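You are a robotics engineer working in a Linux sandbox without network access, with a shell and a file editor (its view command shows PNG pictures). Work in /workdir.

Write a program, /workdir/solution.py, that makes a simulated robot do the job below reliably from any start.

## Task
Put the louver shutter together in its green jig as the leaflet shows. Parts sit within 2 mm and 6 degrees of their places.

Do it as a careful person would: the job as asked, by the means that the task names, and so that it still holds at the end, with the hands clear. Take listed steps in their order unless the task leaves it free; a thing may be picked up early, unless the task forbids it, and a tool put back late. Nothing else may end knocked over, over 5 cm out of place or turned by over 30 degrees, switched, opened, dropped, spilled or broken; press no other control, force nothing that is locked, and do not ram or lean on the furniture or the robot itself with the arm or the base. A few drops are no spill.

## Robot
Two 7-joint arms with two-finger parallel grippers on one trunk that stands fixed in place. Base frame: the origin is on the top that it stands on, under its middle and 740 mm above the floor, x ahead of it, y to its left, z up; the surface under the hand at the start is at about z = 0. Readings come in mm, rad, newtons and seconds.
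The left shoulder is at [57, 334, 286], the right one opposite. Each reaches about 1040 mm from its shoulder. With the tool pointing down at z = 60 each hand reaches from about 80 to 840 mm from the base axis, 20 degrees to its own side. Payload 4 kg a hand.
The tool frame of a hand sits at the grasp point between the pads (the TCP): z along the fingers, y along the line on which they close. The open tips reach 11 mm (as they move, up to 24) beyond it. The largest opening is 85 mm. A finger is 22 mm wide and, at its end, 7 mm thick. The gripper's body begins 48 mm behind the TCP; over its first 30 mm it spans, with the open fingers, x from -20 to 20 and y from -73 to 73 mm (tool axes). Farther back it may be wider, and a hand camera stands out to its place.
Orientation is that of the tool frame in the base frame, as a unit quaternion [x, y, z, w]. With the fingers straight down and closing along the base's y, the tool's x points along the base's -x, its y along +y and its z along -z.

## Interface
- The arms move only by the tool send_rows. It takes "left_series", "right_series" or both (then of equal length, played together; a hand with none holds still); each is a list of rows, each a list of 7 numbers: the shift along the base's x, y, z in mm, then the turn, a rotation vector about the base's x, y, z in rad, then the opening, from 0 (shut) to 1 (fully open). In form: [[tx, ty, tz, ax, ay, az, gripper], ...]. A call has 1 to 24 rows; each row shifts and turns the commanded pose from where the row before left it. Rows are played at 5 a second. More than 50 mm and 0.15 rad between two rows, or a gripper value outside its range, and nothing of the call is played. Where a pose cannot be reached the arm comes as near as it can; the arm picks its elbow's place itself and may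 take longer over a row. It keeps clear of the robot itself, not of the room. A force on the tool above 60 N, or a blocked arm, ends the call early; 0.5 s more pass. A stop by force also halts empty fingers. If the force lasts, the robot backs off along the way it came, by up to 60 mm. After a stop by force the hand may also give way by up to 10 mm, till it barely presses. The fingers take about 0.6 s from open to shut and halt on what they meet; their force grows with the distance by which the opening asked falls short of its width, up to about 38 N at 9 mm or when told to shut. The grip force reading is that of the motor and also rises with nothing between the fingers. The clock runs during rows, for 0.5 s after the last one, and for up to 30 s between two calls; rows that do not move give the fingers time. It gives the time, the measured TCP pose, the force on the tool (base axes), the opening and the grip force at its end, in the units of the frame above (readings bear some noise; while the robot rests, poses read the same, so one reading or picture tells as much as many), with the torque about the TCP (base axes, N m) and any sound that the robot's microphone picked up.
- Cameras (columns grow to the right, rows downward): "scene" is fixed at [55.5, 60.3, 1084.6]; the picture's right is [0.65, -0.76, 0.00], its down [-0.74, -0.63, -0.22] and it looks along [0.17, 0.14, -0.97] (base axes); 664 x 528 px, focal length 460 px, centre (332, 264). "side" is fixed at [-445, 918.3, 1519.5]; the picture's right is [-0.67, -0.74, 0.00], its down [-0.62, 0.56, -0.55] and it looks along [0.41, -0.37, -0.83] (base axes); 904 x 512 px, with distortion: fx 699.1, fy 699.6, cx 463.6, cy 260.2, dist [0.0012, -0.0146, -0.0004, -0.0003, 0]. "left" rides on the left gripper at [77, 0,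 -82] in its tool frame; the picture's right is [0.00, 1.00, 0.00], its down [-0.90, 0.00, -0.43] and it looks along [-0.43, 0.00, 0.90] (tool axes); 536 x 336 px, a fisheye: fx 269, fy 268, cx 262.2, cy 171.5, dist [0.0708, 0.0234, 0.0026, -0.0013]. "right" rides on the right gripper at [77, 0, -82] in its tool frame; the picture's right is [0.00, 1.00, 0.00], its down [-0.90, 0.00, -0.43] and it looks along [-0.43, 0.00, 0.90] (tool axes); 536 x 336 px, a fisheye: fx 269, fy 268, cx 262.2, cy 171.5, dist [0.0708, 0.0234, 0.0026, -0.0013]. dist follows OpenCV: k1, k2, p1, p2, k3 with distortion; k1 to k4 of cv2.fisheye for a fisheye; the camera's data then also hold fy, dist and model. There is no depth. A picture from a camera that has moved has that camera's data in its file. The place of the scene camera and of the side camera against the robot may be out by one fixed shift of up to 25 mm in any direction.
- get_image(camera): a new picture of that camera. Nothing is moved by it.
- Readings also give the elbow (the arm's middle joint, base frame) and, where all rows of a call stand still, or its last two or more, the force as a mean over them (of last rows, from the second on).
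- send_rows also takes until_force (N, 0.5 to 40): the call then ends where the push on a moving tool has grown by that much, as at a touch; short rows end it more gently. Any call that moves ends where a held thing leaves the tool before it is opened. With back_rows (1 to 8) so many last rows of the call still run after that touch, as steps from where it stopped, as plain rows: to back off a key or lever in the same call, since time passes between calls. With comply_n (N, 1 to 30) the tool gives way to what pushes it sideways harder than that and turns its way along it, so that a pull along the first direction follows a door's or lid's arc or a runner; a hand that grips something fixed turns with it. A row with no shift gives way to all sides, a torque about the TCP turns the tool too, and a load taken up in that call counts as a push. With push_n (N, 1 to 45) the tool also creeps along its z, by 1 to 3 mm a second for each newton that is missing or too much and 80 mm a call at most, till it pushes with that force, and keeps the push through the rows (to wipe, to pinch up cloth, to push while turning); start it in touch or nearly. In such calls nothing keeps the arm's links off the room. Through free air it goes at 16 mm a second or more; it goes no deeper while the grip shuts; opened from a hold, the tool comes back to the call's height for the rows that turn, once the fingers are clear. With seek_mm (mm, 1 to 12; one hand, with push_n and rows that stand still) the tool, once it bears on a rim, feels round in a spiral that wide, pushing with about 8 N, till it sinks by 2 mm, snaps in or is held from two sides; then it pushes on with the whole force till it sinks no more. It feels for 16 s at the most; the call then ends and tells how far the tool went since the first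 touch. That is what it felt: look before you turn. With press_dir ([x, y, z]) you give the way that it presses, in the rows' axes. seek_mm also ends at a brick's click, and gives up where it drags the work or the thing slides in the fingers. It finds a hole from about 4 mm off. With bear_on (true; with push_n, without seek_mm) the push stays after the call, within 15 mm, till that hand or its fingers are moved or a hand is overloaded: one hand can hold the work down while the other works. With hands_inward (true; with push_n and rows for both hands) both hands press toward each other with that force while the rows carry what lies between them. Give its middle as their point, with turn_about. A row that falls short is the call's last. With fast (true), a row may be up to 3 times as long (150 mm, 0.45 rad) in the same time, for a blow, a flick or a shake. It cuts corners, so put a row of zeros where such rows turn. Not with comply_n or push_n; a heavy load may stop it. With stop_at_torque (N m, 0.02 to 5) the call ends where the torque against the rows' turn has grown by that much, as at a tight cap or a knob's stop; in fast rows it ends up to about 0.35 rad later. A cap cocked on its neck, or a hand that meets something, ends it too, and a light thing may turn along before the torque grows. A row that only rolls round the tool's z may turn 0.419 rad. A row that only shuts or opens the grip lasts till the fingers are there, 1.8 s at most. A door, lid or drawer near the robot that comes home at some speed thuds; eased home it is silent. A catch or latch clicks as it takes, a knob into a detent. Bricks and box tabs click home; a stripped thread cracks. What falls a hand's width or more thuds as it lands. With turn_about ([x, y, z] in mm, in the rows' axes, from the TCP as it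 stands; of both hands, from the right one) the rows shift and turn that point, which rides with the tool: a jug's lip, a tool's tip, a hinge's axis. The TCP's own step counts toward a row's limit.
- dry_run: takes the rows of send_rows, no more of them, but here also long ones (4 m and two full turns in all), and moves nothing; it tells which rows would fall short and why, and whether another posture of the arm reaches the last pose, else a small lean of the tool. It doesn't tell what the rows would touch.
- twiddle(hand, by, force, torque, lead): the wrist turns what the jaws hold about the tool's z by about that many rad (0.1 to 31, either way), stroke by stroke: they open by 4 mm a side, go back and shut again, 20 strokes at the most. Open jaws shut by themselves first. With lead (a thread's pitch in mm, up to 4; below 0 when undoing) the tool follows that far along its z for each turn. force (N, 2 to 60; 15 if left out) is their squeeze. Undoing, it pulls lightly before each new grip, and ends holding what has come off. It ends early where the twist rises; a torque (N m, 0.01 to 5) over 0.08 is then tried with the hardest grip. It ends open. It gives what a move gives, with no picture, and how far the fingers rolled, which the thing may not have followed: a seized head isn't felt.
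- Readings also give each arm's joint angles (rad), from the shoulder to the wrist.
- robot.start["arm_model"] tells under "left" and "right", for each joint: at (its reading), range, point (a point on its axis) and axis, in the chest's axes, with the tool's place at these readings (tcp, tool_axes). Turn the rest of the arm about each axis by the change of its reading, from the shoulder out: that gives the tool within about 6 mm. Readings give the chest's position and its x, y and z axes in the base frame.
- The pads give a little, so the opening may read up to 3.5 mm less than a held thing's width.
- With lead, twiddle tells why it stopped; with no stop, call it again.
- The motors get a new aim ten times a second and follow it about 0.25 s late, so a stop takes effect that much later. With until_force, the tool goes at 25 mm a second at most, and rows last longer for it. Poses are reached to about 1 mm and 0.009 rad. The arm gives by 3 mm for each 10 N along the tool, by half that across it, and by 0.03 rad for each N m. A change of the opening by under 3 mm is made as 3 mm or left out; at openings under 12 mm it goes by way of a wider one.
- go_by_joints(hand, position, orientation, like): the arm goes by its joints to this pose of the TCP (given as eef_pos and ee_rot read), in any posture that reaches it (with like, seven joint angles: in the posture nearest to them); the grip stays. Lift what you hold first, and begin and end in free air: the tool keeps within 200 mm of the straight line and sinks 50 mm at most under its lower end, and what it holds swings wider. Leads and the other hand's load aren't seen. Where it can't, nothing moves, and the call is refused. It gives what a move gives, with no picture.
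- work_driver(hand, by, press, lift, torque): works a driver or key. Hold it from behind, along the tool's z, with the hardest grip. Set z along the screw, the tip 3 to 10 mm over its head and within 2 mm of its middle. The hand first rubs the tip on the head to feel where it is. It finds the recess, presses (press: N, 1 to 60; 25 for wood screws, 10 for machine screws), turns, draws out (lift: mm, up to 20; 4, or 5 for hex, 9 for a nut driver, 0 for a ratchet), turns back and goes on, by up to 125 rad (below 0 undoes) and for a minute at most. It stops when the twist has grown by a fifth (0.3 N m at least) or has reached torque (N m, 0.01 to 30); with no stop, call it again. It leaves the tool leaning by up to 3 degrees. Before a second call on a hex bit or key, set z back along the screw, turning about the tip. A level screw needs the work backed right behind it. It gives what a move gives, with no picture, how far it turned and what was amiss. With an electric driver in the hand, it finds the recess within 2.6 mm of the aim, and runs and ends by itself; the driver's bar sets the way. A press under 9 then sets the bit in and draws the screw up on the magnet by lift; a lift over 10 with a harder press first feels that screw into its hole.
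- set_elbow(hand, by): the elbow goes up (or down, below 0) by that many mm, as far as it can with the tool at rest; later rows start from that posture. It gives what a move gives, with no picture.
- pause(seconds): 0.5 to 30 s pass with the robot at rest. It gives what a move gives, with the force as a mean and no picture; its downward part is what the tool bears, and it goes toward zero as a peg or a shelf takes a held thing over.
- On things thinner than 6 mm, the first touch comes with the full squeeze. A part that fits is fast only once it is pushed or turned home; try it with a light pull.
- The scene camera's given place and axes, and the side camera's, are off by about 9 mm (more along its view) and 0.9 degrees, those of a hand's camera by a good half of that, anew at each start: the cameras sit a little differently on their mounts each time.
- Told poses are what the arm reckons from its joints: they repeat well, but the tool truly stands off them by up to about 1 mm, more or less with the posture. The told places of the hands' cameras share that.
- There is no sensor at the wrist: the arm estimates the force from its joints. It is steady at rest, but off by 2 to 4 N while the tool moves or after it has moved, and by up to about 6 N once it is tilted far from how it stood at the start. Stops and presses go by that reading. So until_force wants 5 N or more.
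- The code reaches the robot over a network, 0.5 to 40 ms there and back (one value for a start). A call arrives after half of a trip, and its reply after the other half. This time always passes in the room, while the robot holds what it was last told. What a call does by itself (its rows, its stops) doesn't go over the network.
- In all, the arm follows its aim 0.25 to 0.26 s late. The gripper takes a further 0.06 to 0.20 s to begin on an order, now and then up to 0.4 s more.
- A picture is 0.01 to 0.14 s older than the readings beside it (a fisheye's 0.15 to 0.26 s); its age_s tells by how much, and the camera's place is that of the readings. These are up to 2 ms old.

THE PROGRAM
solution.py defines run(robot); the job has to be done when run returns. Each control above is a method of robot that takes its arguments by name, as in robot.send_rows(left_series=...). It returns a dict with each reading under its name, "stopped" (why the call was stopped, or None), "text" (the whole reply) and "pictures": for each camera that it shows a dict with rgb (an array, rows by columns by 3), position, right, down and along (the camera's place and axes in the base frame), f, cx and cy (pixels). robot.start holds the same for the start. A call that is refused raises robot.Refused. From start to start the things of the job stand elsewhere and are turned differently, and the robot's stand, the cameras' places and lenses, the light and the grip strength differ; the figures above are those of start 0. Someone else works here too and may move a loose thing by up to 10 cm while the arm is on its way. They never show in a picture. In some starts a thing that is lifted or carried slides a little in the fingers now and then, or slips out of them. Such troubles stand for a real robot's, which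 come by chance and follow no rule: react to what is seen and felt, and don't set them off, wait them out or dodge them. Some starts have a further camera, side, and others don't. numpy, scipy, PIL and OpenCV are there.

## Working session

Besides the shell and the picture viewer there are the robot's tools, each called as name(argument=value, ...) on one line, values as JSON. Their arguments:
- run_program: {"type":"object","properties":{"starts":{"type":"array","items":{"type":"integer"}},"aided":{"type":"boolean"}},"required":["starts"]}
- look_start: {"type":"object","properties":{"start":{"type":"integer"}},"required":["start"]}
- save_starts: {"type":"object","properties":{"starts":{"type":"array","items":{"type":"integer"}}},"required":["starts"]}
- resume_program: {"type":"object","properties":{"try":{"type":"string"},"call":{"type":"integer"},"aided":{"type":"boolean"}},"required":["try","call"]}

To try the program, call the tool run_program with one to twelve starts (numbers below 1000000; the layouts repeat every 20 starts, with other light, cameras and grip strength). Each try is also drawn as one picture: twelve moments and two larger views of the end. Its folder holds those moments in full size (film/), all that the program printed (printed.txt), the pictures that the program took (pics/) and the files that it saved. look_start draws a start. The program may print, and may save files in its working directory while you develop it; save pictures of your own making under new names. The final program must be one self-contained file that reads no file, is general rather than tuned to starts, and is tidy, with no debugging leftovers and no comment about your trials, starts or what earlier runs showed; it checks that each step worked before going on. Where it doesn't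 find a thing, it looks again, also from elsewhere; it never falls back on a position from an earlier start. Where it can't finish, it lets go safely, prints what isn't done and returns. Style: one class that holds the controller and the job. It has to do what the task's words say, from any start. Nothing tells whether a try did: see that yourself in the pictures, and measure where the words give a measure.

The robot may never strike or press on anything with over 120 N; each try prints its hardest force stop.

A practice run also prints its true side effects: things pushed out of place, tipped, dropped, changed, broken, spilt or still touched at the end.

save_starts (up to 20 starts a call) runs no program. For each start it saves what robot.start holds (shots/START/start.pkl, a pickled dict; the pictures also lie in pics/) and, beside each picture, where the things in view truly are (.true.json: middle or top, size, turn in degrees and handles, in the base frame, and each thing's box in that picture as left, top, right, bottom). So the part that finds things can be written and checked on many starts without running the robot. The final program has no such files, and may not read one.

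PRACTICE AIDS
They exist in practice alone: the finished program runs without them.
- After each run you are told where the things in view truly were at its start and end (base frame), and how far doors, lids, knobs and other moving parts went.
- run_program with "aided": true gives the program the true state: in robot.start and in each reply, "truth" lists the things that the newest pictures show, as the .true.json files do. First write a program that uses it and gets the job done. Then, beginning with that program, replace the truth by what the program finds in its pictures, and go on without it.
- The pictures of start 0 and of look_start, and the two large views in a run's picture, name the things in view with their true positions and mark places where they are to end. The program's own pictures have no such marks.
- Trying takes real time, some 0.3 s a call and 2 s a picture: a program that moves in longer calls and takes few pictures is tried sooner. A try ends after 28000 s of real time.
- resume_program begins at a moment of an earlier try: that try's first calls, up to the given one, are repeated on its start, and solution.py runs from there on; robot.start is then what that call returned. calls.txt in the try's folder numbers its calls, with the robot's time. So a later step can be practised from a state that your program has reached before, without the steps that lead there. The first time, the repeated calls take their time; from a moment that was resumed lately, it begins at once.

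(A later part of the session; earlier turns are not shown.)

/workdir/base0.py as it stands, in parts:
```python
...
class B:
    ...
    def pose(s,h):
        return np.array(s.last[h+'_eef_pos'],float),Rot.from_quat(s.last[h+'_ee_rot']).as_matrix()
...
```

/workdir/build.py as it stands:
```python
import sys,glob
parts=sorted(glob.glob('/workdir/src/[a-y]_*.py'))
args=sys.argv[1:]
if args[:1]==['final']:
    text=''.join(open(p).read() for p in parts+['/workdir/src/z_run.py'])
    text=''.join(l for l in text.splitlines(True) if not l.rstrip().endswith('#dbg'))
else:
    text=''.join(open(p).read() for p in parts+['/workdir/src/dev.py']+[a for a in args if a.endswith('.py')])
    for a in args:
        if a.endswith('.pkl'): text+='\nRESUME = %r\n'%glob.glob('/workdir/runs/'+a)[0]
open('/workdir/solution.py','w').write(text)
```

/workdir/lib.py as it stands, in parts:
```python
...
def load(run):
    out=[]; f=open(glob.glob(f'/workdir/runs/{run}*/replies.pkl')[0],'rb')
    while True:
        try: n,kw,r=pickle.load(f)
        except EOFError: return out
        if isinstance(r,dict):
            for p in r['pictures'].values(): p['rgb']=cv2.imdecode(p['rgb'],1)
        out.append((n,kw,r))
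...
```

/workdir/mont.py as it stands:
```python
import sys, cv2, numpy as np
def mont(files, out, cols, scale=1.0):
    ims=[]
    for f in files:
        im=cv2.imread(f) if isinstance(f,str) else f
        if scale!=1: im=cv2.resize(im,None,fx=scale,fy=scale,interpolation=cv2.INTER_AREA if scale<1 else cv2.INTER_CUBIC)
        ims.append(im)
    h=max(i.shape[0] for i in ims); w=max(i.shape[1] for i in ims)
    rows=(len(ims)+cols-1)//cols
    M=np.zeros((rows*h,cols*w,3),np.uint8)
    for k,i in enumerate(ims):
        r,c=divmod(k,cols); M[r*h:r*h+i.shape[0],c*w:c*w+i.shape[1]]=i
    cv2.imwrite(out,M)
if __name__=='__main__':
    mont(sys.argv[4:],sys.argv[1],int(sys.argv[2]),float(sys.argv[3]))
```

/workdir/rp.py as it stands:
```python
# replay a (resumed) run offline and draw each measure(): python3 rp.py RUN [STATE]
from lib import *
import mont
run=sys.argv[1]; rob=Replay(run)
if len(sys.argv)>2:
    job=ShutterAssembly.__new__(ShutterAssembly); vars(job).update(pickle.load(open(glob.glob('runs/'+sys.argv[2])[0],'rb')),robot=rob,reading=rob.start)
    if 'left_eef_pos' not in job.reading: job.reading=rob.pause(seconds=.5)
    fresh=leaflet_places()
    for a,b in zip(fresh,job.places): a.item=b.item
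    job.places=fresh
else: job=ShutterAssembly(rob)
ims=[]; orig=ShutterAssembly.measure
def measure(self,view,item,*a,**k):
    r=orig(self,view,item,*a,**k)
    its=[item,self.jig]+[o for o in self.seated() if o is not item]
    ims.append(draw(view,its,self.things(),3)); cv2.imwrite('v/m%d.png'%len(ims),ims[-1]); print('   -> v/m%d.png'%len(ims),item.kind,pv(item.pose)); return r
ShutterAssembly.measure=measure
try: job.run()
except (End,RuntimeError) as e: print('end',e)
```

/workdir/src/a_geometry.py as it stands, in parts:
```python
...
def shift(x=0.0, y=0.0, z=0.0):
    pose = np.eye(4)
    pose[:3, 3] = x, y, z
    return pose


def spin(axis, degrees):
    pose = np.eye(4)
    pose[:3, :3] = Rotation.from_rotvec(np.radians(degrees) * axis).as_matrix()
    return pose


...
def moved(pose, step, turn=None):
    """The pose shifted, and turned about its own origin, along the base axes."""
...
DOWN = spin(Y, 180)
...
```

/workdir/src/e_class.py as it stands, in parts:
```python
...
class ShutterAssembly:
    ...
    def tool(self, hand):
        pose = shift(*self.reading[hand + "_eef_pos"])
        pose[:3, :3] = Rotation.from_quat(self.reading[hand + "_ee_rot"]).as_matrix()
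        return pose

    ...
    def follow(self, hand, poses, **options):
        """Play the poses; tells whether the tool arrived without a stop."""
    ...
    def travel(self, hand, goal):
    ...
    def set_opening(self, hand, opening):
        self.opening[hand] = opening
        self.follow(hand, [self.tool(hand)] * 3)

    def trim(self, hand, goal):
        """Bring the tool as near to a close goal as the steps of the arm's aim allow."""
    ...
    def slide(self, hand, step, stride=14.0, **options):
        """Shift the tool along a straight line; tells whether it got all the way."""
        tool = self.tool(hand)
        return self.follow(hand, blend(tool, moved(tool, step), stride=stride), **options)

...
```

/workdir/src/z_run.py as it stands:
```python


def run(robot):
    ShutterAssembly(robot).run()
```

resume_program(try="013_start3", call=154, aided=true)

```text
start 3: the program ran to its end; ended at 495 s after 149 calls; force stops 0; side effects: door slat0 is still touched; picture: runs/016_start3/film.png
truly, at the start (base frame, mm): hinge stile middle [335.0, 257.0, 14.0], turned -177.0 degrees; plain stile middle [306.0, 343.0, 14.0], turned 178.0 degrees; shutter rail middle [445.0, -295.0, 14.0], turned 1.0 degrees; cover strip middle [308.0, 415.0, 5.0], turned 1.0 degrees; shutter rail middle [515.0, -327.0, 14.0], turned -3.0 degrees; cover strip middle [330.0, 515.0, 5.0], turned 12.0 degrees; corner peg middle [515.0, 141.0, 19.0], turned -10.0 degrees; corner peg middle [654.0, -231.0, 19.0], turned -62.0 degrees; corner peg middle [507.0, -185.0, 19.0], turned 98.0 degrees; corner peg middle [395.0, -353.0, 19.0], turned 39.0 degrees; louver slat middle [302.0, -226.0, 22.0], turned -90.0 degrees; louver slat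 middle [302.0, -254.0, 22.0], turned -90.0 degrees; louver slat middle [302.0, -282.0, 22.0], turned -90.0 degrees; louver slat middle [302.0, -310.0, 22.0], turned -90.0 degrees; louver slat middle [302.0, -338.0, 22.0], turned -90.0 degrees; louver slat middle [302.0, -366.0, 22.0], turned -90.0 degrees
truly, at the end (base frame, mm): hinge stile middle [256.0, 20.0, 26.0], turned -90.0 degrees; plain stile middle [415.0, 20.0, 26.0], turned -90.0 degrees; shutter rail middle [337.0, -110.0, 26.0], turned -90.0 degrees; cover strip middle [308.0, 415.0, 5.0], turned 1.0 degrees; shutter rail middle [337.0, 151.0, 26.0], turned -90.0 degrees; cover strip middle [330.0, 515.0, 5.0], turned 12.0 degrees; corner peg middle [259.0, -110.0, 34.0], turned -109.0 degrees; corner peg middle [415.0, -110.0, 34.0], turned 89.0 degrees; corner peg middle [259.0, 151.0, 34.0], turned 169.0 degrees; corner peg middle [415.0, 150.0, 34.0], turned -169.0 degrees; louver slat middle [332.0, 51.0, 57.0], turned -69.0 degrees; louver slat middle [337.0, 107.0, 28.0], turned -90.0 degrees; louver slat middle [302.0, -282.0, 22.0], turned -90.0 degrees; louver slat middle [302.0, -310.0, 22.0], turned -90.0 degrees; louver slat middle [302.0, -338.0, 22.0], turned -90.0 degrees; louver slat middle [302.0, -366.0, 22.0], turned -90.0 degrees
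0 -0.0) 15.6 15.6 0 cpu 0.1
  look 0.84 (302.0 -253.6 22.1 | 0.0 -0.0 -0.0) moved [ 0.1  0.7 -0. ]
  gripped 6.0 20.8 [1.4, 0.4, 1.0] (-0.6 -0.5 -0.2 | -0.2 0.2 0.1)
  in hand 0.78 (-0.4 -0.1 2.7 | -0.1 -1.8 -0.2) 6.0
  insert (-0.2 -0.0 39.3 | -0.1 -0.0 0.2) -> (-0.1 0.9 22.3 | -0.1 0.0 0.1) [-0.3, 2.3, 2.8]
  insert (0.0 0.3 22.2 | 0.0 0.2 0.1) -> (0.2 0.1 1.8 | 0.1 -0.3 -0.1) [-4.1, 0.7, 10.8]
  confirm 0.82 (0.4 0.5 5.1 | -0.1 -0.0 0.1)
slat 2 call 265 left cost 0.1 0.0 0.1 grip (0.0 -0.0 27.3 | 180.0 0.0 -0.0) 15.6 15.6 0 cpu 0.1
  look 0.83 (301.8 -225.8 22.1 | 0.0 -0.0 -0.0) moved [-0.   0.5 -0. ]
  gripped 6.0 20.6 [-1.3, 1.5, 0.5] (-0.3 -0.1 0.2 | -0.1 -0.2 0.2)
  in hand 0.8 (3.9 0.2 -1.5 | -0.0 -0.1 -0.3) 6.0
  insert (0.1 -0.6 35.0 | -0.1 0.0 0.1) -> (0.8 1.0 23.2 | 0.1 0.3 -0.1) [0.6, 1.2, 5.9]
   [282] stopped: stopped in row 14 (left hand): the force on the tool changed by as much as was asked; the commanded pose now lies on the row's line, as far along as the tool got
  insert (0.3 0.4 23.4 | 0.2 -0.1 -0.1) -> (0.4 1.1 13.7 | 0.2 -0.4 -0.2) [-1.4, 1.6, 4.1]
  in hand 0.58 (-2.2 -0.1 1.0 | 0.0 -0.2 0.6) 6.0
  insert (0.2 -0.6 37.8 | -0.1 0.0 0.2) -> (0.3 -0.5 22.8 | -0.0 -0.2 0.3) [-0.9, 2.6, 4.0]
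   [292] stopped: stopped in row 13 (left hand): the force on the tool changed by as much as was asked; the commanded pose now lies on the row's line, as far along as the tool got
  insert (0.2 -0.1 22.3 | -0.1 -0.1 -0.0) -> (0.3 0.3 15.2 | -0.1 -0.2 -0.3) [0.8, 2.4, 4.2]
  in hand 0.69 (2.6 0.4 -0.4 | -0.0 4.5 0.6) 6.0
  insert (-0.1 -0.1 36.2 | 0.1 -0.1 0.1) -> (-0.9 -0.1 22.8 | 0.2 -0.1 0.4) [-1.1, 3.1, 2.7]
   [302] stopped: stopped in row 12 (left hand): the force on the tool changed by as much as was asked; the commanded pose now lies on the row's line, as far along as the tool got
  insert (-0.5 -0.2 23.1 | 0.2 0.1 0.3) -> (2.3 0.3 14.9 | 0.2 -0.2 0.4) [-1.3, 2.7, 3.9]
Traceback (most recent call last):
  File "solution.py", line 1166, in run
    experiment(job) if 'experiment' in globals() else job.run()
    ~~~~~~~~~~^^^^^
  File "solution.py", line 1174, in experiment
    job.run()
    ~~~~~~~^^
  File "solution.py", line 1121, in run
    self.fill(place)
    ~~~~~~~~~^^^^^^^
  File "solution.py", line 1112, in fill
    self.seat(plan, place)
    ~~~~~~~~~^^^^^^^^^^^^^
  File "solution.py", line 1087, in seat
    raise RuntimeError(f"{place.name} does not go in")
RuntimeError: slat 2 does not go in

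calls 303 real 95 cpu 12 robot t 495.0
```

```bash
cd /workdir && cut -c1-200 runs/016_start3/printed.txt | head -42; python3 rp.py 016_start3 013_start3/state_154.pkl | grep v/m; python3 mont.py v/a.png 2 0.6 v/m8.png v/m9.png v/m10.png v/m11.png v/m12.png v/m13.png
```

```text
peg 1 call 154 right cost 0.8 0.0 0.8 grip (0.0 -0.0 26.4 | -180.0 0.0 -90.0) 19.7 19.7 13 cpu 1.2
  look 0.92 (506.4 -186.0 19.0 | 0.0 0.0 108.4) moved [-0.7 -0.9 -0. ]
  gripped 10.0 22.2 [-0.4, -0.1, 1.2] (0.1 0.3 -0.0 | -0.0 0.1 0.3)
  in hand 0.65 (0.2 0.4 -0.2 | 1.1 -0.3 -0.0) 10.0
  insert (-0.0 -0.4 34.1 | -0.2 -0.1 0.3) -> (0.1 -0.1 13.8 | -0.2 -0.1 0.3) [-1.2, 1.2, 1.1]
  confirm 0.75 (-0.2 0.9 2.4 | -0.1 0.1 -0.0)
peg 2 call 174 left cost 1.0 0.0 0.7 grip (0.0 0.0 26.4 | -180.0 0.0 -180.0) 19.7 19.7 9 cpu 0.9
  look 0.83 (514.7 141.3 19.0 | -0.0 0.0 158.9) moved [-0.6 -0.3 -0. ]
  gripped 9.5 21.3 [0.6, 0.2, 2.4] (-0.8 0.4 -0.6 | 0.1 -0.0 -0.0)
  in hand 0.67 (-0.1 -0.2 -0.5 | -0.3 -0.6 -0.0) 9.5
  insert (0.3 0.4 32.8 | 0.1 0.0 -0.0) -> (-0.3 0.7 7.4 | 0.3 0.2 -0.0) [-1.0, 0.5, 0.5]
  confirm 0.61 (-0.4 0.7 1.9 | -0.1 -0.2 0.0)
peg 3 call 194 right cost 1.6 0.0 0.8 grip (3.2 -5.5 28.4 | -180.0 15.0 -60.0) 19.7 19.7 13 cpu 0.7
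  look 0.87 (394.3 -354.2 19.0 | 0.0 0.0 49.2) moved [ 0.1 -0.4 -0. ]
  gripped 10.0 21.5 [0.5, -0.2, 2.8] (0.4 0.0 0.2 | -0.3 -0.1 -0.1)
  in hand 0.84 (-0.7 0.4 0.2 | -0.1 -0.2 0.0) 10.0
  insert (-0.4 0.2 34.8 | -0.1 0.1 -0.1) -> (0.3 0.5 13.0 | -0.2 -0.0 0.0) [0.3, 0.4, 1.8]
  confirm 0.81 (-0.3 0.7 2.7 | 0.0 -0.1 -0.0)
peg 4 call 215 right cost 1.3 0.0 0.8 grip (-1.6 6.1 28.4 | 180.0 15.0 105.0) 19.7 19.7 13 cpu 0.4
  elbow 12 [ 10.  52.  17.  71. -32.  63. -72.] [ 0.23  0.99  0.24 -0.   -0.    0.  ]
  look 0.84 (653.6 -231.8 19.0 | -0.0 0.0 166.3) moved [-0.7 -1.3 -0. ]
  gripped 10.0 22.1 [0.5, 1.5, 1.9] (0.2 -0.0 0.1 | -0.0 0.0 -0.2)
  in hand 0.86 (0.4 -1.6 0.9 | -1.4 0.1 -0.0) 10.0
  insert (0.1 -0.5 34.3 | -0.3 -0.0 -0.0) -> (0.2 -0.2 12.9 | -0.3 0.1 -0.1) [-0.8, 1.1, 2.4]
  confirm 0.77 (0.3 0.3 2.8 | -0.0 0.1 -0.0)
slat 1 call 239 left cost 0.5 0.1 0.0 grip (0.0 0.0 27.3 | 180.0 0.0 -0.0) 15.6 15.6 0 cpu 0.1
  look 0.84 (302.0 -253.6 22.1 | 0.0 -0.0 -0.0) moved [ 0.1  0.7 -0. ]
  gripped 6.0 20.8 [1.4, 0.4, 1.0] (-0.6 -0.5 -0.2 | -0.2 0.2 0.1)
  in hand 0.78 (-0.4 -0.1 2.7 | -0.1 -1.8 -0.2) 6.0
  insert (-0.2 -0.0 39.3 | -0.1 -0.0 0.2) -> (-0.1 0.9 22.3 | -0.1 0.0 0.1) [-0.3, 2.3, 2.8]
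  insert (0.0 0.3 22.2 | 0.0 0.2 0.1) -> (0.2 0.1 1.8 | 0.1 -0.3 -0.1) [-4.1, 0.7, 10.8]
  confirm 0.82 (0.4 0.5 5.1 | -0.1 -0.0 0.1)
slat 2 call 265 left cost 0.1 0.0 0.1 grip (0.0 -0.0 27.3 | 180.0 0.0 -0.0) 15.6 15.6 0 cpu 0.1
  look 0.83 (301.8 -225.8 22.1 | 0.0 -0.0 -0.0) moved [-0.   0.5 -0. ]
  gripped 6.0 20.6 [-1.3, 1.5, 0.5] (-0.3 -0.1 0.2 | -0.1 -0.2 0.2)
  in hand 0.8 (3.9 0.2 -1.5 | -0.0 -0.1 -0.3) 6.0
  insert (0.1 -0.6 35.0 | -0.1 0.0 0.1) -> (0.8 1.0 23.2 | 0.1 0.3 -0.1) [0.6, 1.2, 5.9]
   [282] stopped: stopped in row 14 (left hand): the force on the tool changed by as much as was asked; the commanded pose now lies on the row's line, as far along as the tool got
  insert (0.3 0.4 23.4 | 0.2 -0.1 -0.1) -> (0.4 1.1 13.7 | 0.2 -0.4 -0.2) [-1.4, 1.6, 4.1]
  in hand 0.58 (-2.2 -0.1 1.0 | 0.0 -0.2 0.6) 6.0
  insert (0.2 -0.6 37.8 | -0.1 0.0 0.2) -> (0.3 -0.5 22.8 | -0.0 -0.2 0.3) [-0.9, 2.6, 4.0]
   [292] stopped: stopped in row 13 (left hand): the force on the tool changed by as much as was asked; the commanded pose now lies on the row's line, as far along as the tool got
   -> v/m1.png peg (257.9 150.7 89.3 | 1.2 -0.4 -179.7)
   -> v/m2.png peg (258.5 150.7 33.4 | 0.1 -0.1 -180.0)
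   -> v/m3.png peg (258.9 -110.1 87.2 | -0.2 -0.7 60.4)
   -> v/m4.png peg (258.5 -109.4 32.9 | -0.2 -0.0 60.0)
   -> v/m5.png peg (416.2 149.9 89.0 | 0.1 -0.1 -165.1)
   -> v/m6.png peg (414.4 150.7 33.7 | -0.0 0.1 -165.0)
   -> v/m7.png peg (414.8 -110.8 88.8 | -1.4 0.1 -45.0)
   -> v/m8.png peg (415.3 -109.7 33.8 | -0.1 0.0 -45.0)
   -> v/m9.png slat (335.8 79.7 59.5 | 40.1 -1.2 -0.9)
   -> v/m10.png slat (337.2 104.0 32.2 | 40.0 -0.1 0.1)
   -> v/m11.png slat (340.3 53.3 57.0 | 40.1 -0.0 -0.3)
   -> v/m12.png slat (334.9 52.1 59.6 | 40.1 -0.7 0.0)
   -> v/m13.png slat (338.7 52.5 57.8 | 39.7 3.4 3.0)
```

View /workdir/v/a.png

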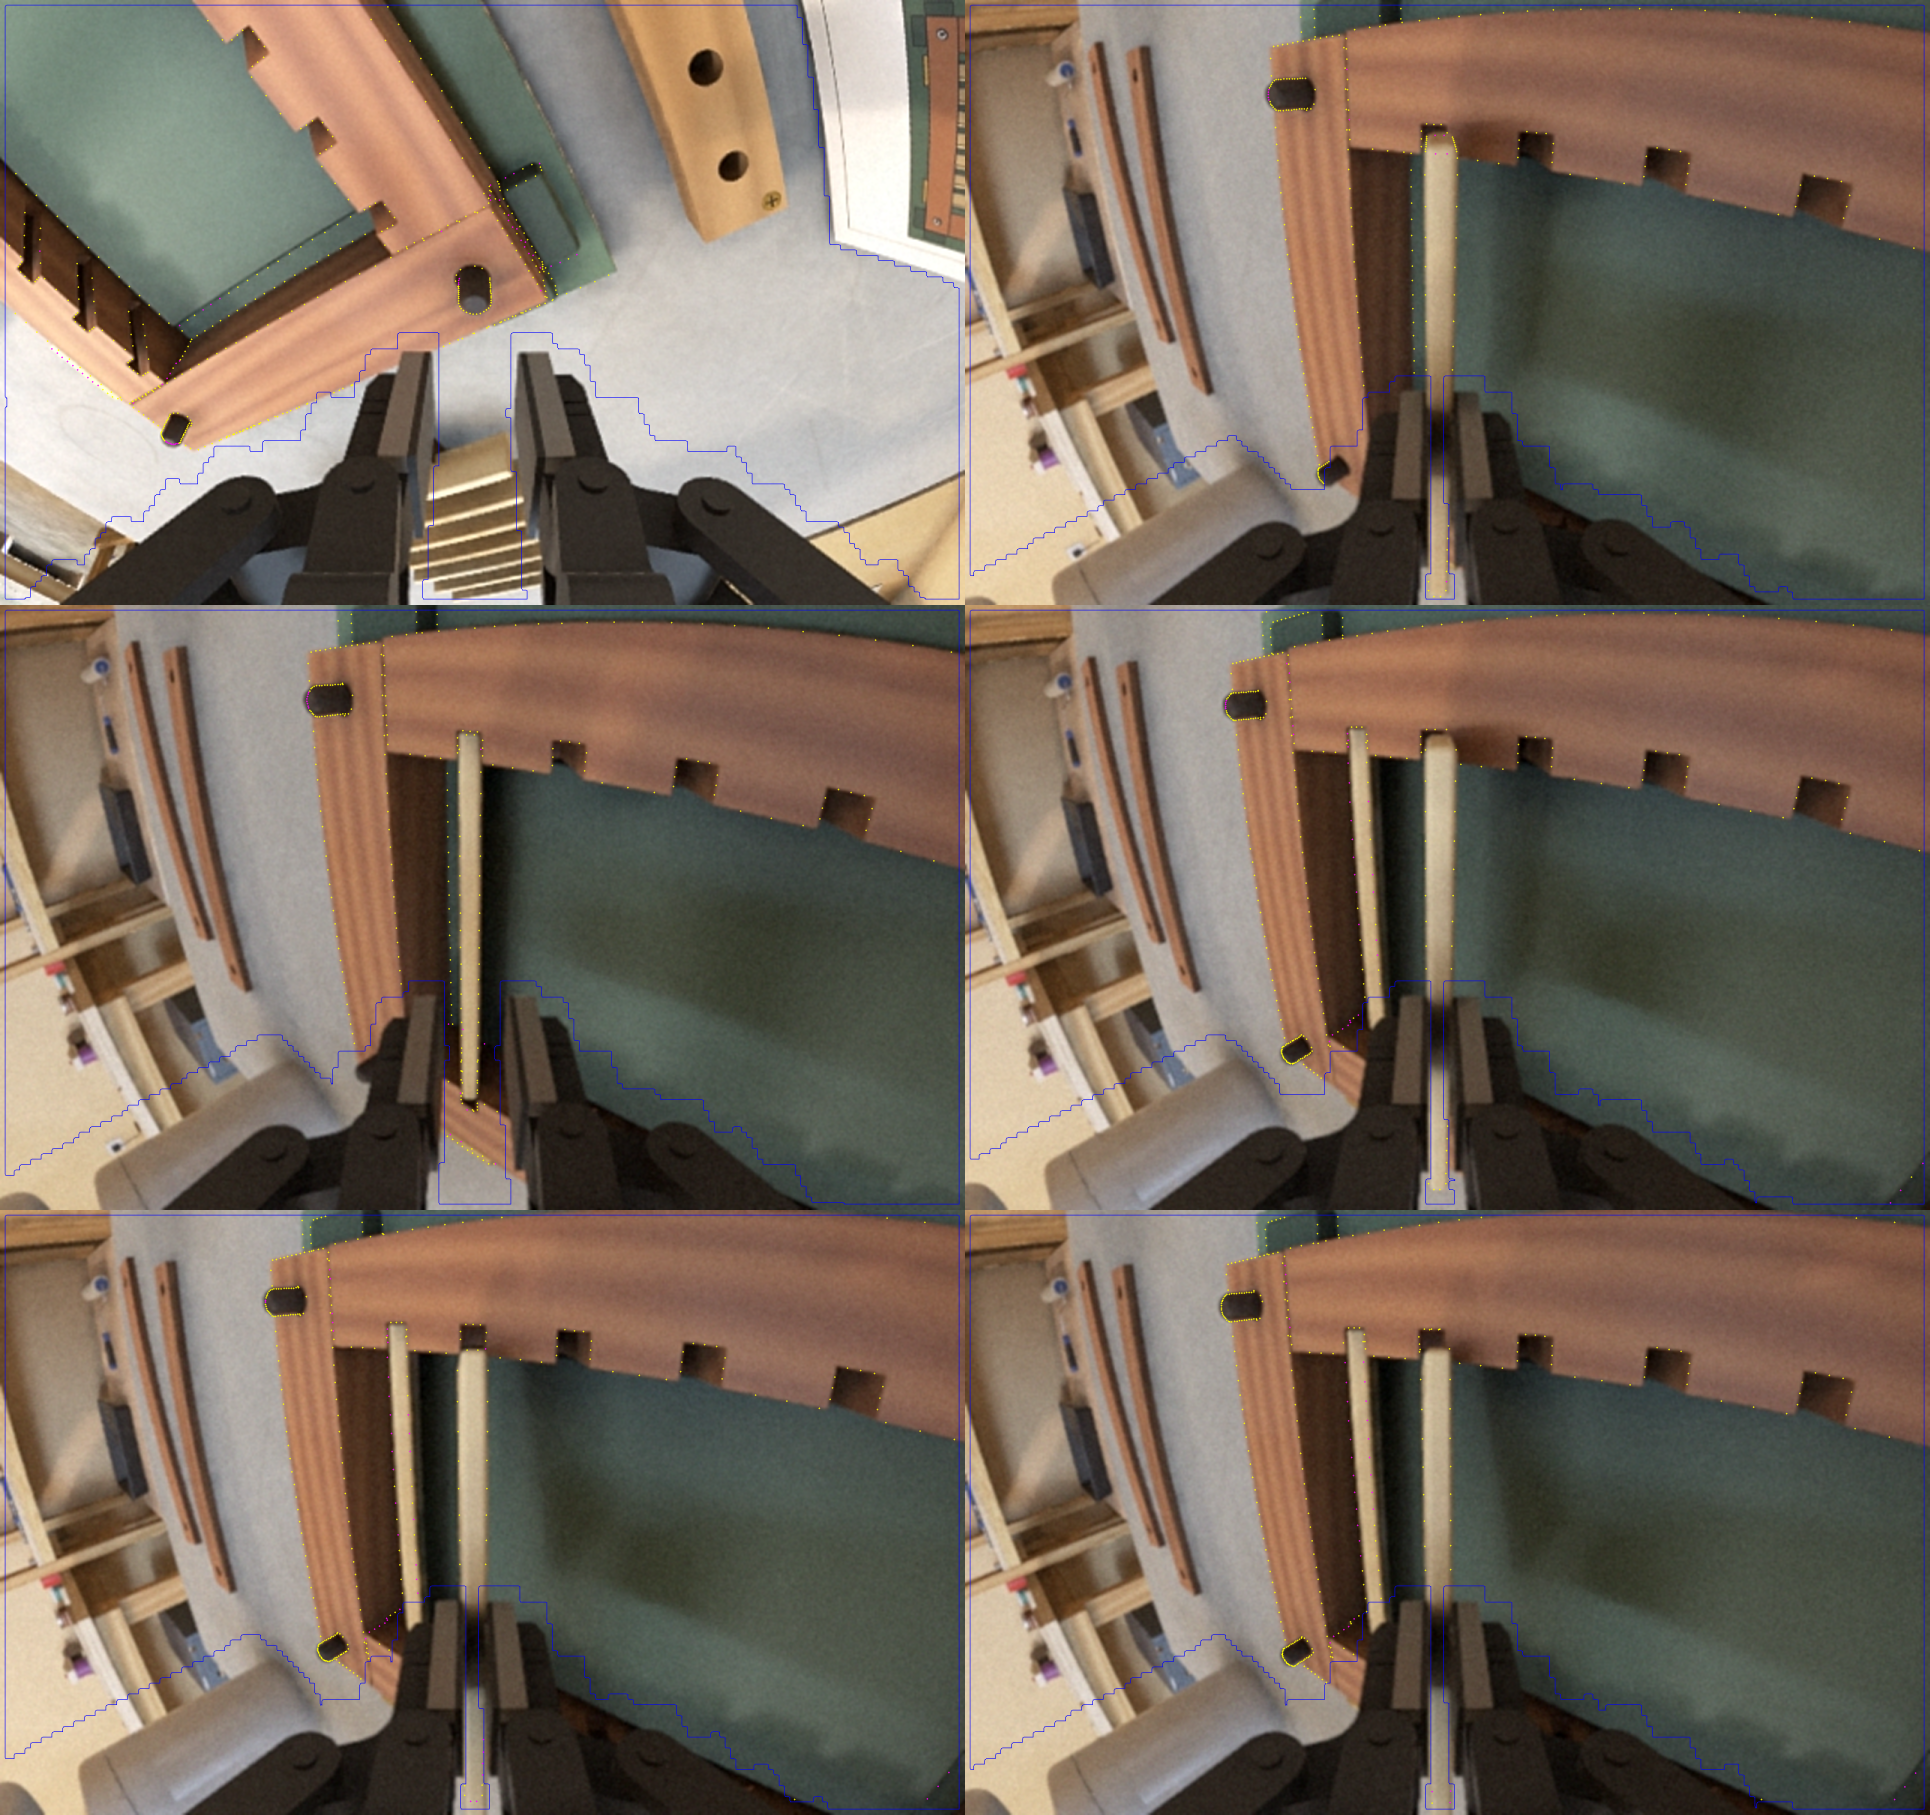

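View /workdir/runs/016_start3/film.png

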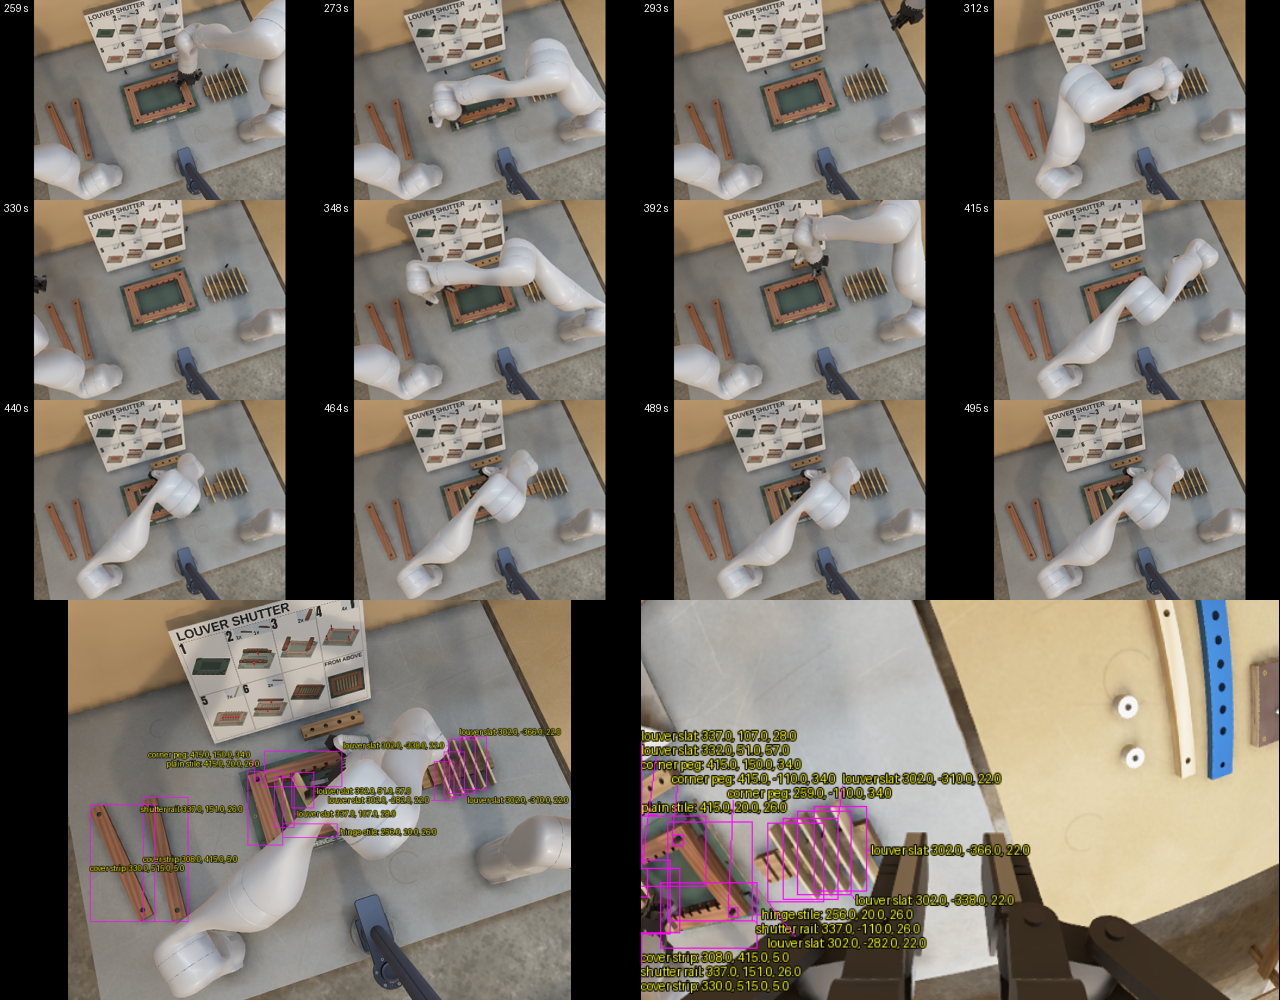

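```bash
cd /workdir && python3 - <<'E'
from lib import *
import mont
log=load('016_start3'); pics=[r['pictures'] for n,k,r in log if n=='get_image']
print(len(pics))
ims=[]
for i in (13,14,16,17,18):
    im=list(pics[i].values())[0]['rgb'][...,::-1]
    ims.append(cv2.resize(im[50:110,235:295],None,fx=6,fy=6,interpolation=cv2.INTER_CUBIC))
for i in (13,14,16,17,18):
    im=list(pics[i].values())[0]['rgb'][...,::-1]
    y=276 if i!=14 else 245
    ims.append(cv2.resize(im[y:y+60,235:295],None,fx=6,fy=6,interpolation=cv2.INTER_CUBIC))
mont.mont(ims,'v/a.png',5)
im=list(pics[12].values())[0]['rgb'][...,::-1]
cv2.imwrite('v/b.png',cv2.resize(im[40:300,100:430],None,fx=4,fy=4,interpolation=cv2.INTER_CUBIC))
E
```

```text
19
```

View /workdir/v/a.png

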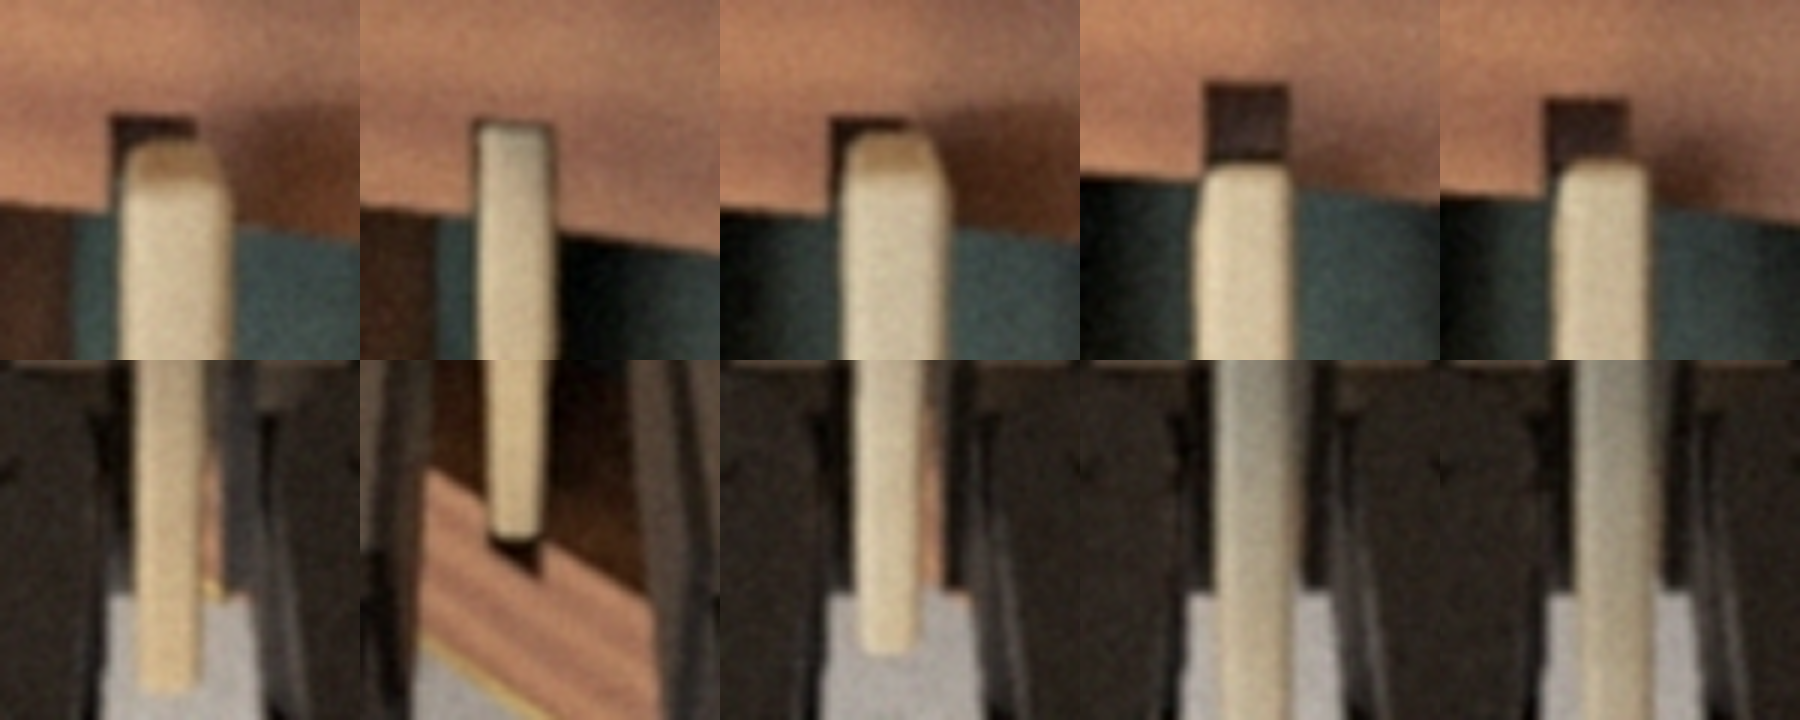

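View /workdir/v/b.png

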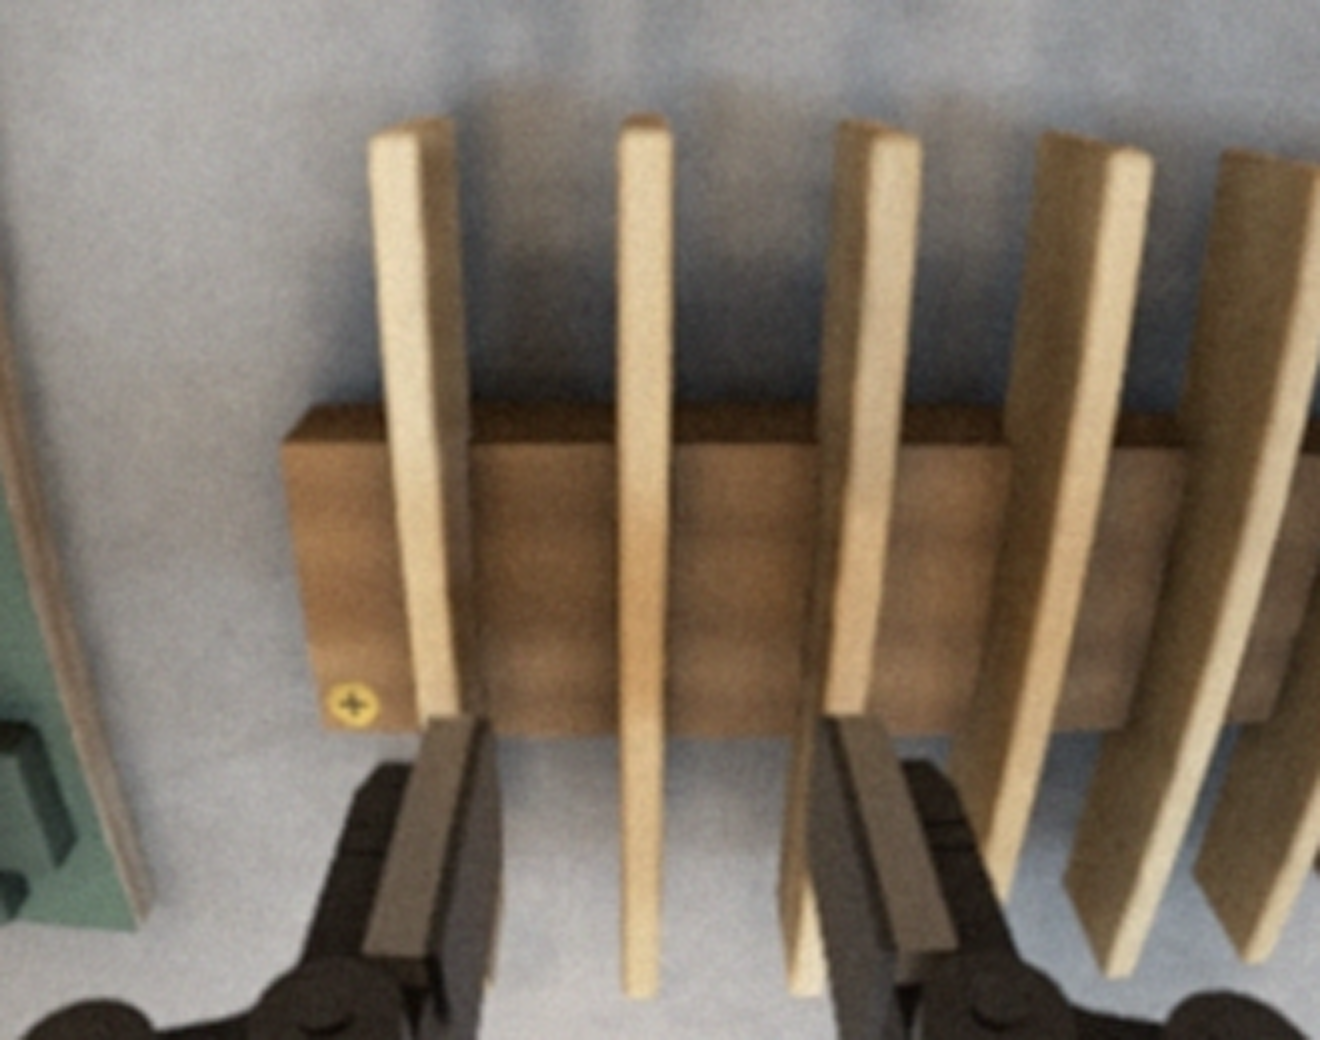

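```bash
cd /workdir && ls runs/016_start3/*.pkl; python3 -c "
import json;d=json.load(open('shots/3/pics/000_scene.true.json'));print(type(d)); print(json.dumps(d)[:900])"; cat > exp/press.py <<'E'
def experiment(job):
    hand='right'
    peg=[p for p in job.places if p.name=='peg 4'][0].item
    job.opening[hand]=0.0
    T=shift(*peg.pose[:2,3],53+24.1+12)@spin(Z,180)@DOWN
    job.travel(hand,T); job.set_opening(hand,0.0); job.trim(hand,T)
    job.slide(hand,-10*Z,2.0,until_force=8)
    out=[]
    for k in range(20):
        job.follow(hand,[moved(job.tool(hand),-1.8*Z)]*3)
        out.append((round(job.tool(hand)[2,3]-24.1,1),job.reading[hand+'_ft_force'][2]))
        if out[-1][1]>33: break
    print(' '.join('%.1f:%.1f'%o for o in out)); print(job.reading['text'][-300:])
    job.slide(hand,45*Z)
E
python3 build.py exp/press.py 016_start3/state_239.pkl
```

```text
runs/016_start3/replies.pkl
runs/016_start3/state_154.pkl
runs/016_start3/state_174.pkl
runs/016_start3/state_194.pkl
runs/016_start3/state_215.pkl
runs/016_start3/state_239.pkl
runs/016_start3/state_265.pkl
<class 'dict'>
{"time_s": 0.0, "things": [{"name": "hinge stile", "centre": [335.0, 257.0, 14.0], "size": [300.0, 40.0, 28.0], "yaw": -177.0, "tilt": 0, "foot_top_z": [0.0, 28.0], "box": [177, 222, 245, 380]}, {"name": "plain stile", "centre": [306.0, 343.0, 14.0], "size": [300.0, 34.0, 28.0], "yaw": 178.0, "tilt": 0, "foot_top_z": [0.0, 28.0], "box": [141, 248, 193, 414]}, {"name": "shutter rail", "centre": [445.0, -295.0, 14.0], "size": [40.0, 190.0, 28.0], "yaw": 1.0, "tilt": 0, "foot_top_z": [0.0, 28.0], "box": [421, 134, 522, 184]}, {"name": "cover strip", "centre": [308.0, 415.0, 5.0], "size": [300.0, 34.0, 9.0], "yaw": 1.0, "tilt": 0, "foot_top_z": [0.0, 9.0], "box": [99, 260, 158, 424]}, {"name":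 "shutter rail", "centre": [515.0, -327.0, 14.0], "size": [40.0, 190.0, 28.0], "yaw": -3.0, "tilt": 0, "foot_top_z": [0.0, 28.0], "box": [423, 101, 524, 144]}, {"name": "cover strip", "centre": [330.0, 
```

resume_program(try="016_start3", call=239)

```text
start 3: the program ran to its end; ended at 422 s after 16 calls; force stops 0; side effects: none; picture: runs/017_start3/film.png
truly, at the start (base frame, mm): hinge stile middle [335.0, 257.0, 14.0], turned -177.0 degrees; plain stile middle [306.0, 343.0, 14.0], turned 178.0 degrees; shutter rail middle [445.0, -295.0, 14.0], turned 1.0 degrees; cover strip middle [308.0, 415.0, 5.0], turned 1.0 degrees; shutter rail middle [515.0, -327.0, 14.0], turned -3.0 degrees; cover strip middle [330.0, 515.0, 5.0], turned 12.0 degrees; corner peg middle [515.0, 141.0, 19.0], turned -10.0 degrees; corner peg middle [654.0, -231.0, 19.0], turned -62.0 degrees; corner peg middle [507.0, -185.0, 19.0], turned 98.0 degrees; corner peg middle [395.0, -353.0, 19.0], turned 39.0 degrees; louver slat middle [302.0, -226.0, 22.0], turned -90.0 degrees; louver slat middle [302.0, -254.0, 22.0], turned -90.0 degrees; louver slat middle [302.0, -282.0, 22.0], turned -90.0 degrees; louver slat middle [302.0, -310.0, 22.0], turned -90.0 degrees; louver slat middle [302.0, -338.0, 22.0], turned -90.0 degrees; louver slat middle [302.0, -366.0, 22.0], turned -90.0 degrees
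truly, at the end (base frame, mm): hinge stile middle [256.0, 20.0, 26.0], turned -90.0 degrees; plain stile middle [415.0, 21.0, 26.0], turned -90.0 degrees; shutter rail middle [338.0, -109.0, 26.0], turned -90.0 degrees; cover strip middle [308.0, 415.0, 5.0], turned 1.0 degrees; shutter rail middle [336.0, 151.0, 26.0], turned -90.0 degrees; cover strip middle [330.0, 515.0, 5.0], turned 12.0 degrees; corner peg middle [259.0, -110.0, 34.0], turned -102.0 degrees; corner peg middle [415.0, -109.0, 34.0], turned 89.0 degrees; corner peg middle [259.0, 151.0, 34.0], turned 168.0 degrees; corner peg middle [415.0, 151.0, 34.0], turned -170.0 degrees; louver slat middle [302.0, -226.0, 22.0], turned -90.0 degrees; louver slat middle [302.0, -254.0, 22.0], turned -90.0 degrees; louver slat middle [302.0, -282.0, 22.0], turned -90.0 degrees; louver slat middle [302.0, -310.0, 22.0], turned -90.0 degrees; louver slat middle [302.0, -338.0, 22.0], turned -90.0 degrees; louver slat middle [302.0, -366.0, 22.0], turned -90.0 degrees
53.4:1.7 52.4:4.8 52.4:8.2 52.7:11.7 52.6:13.7 52.6:17.9 52.6:22.0 52.5:26.1 52.5:28.4 52.2:32.8 52.2:36.8
rip_force: 12.4
right_joint angles: [0.559, 0.578, 0.009, 1.929, -0.014, 0.625, -0.541]
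right_elbow: [258.0, -212.9, 638.0]
right joints allow a turn about the tool's z of: [3.491, -4.712]
chest position: [0.1, 0.1, 285.7]
chest axes: [[1.0, 0.0, 0.0005], [0.0, 1.0, -0.0001], [-0.0005, 0.0001, 1.0]]
calls 255 real 9 cpu 1 robot t 422.5
```

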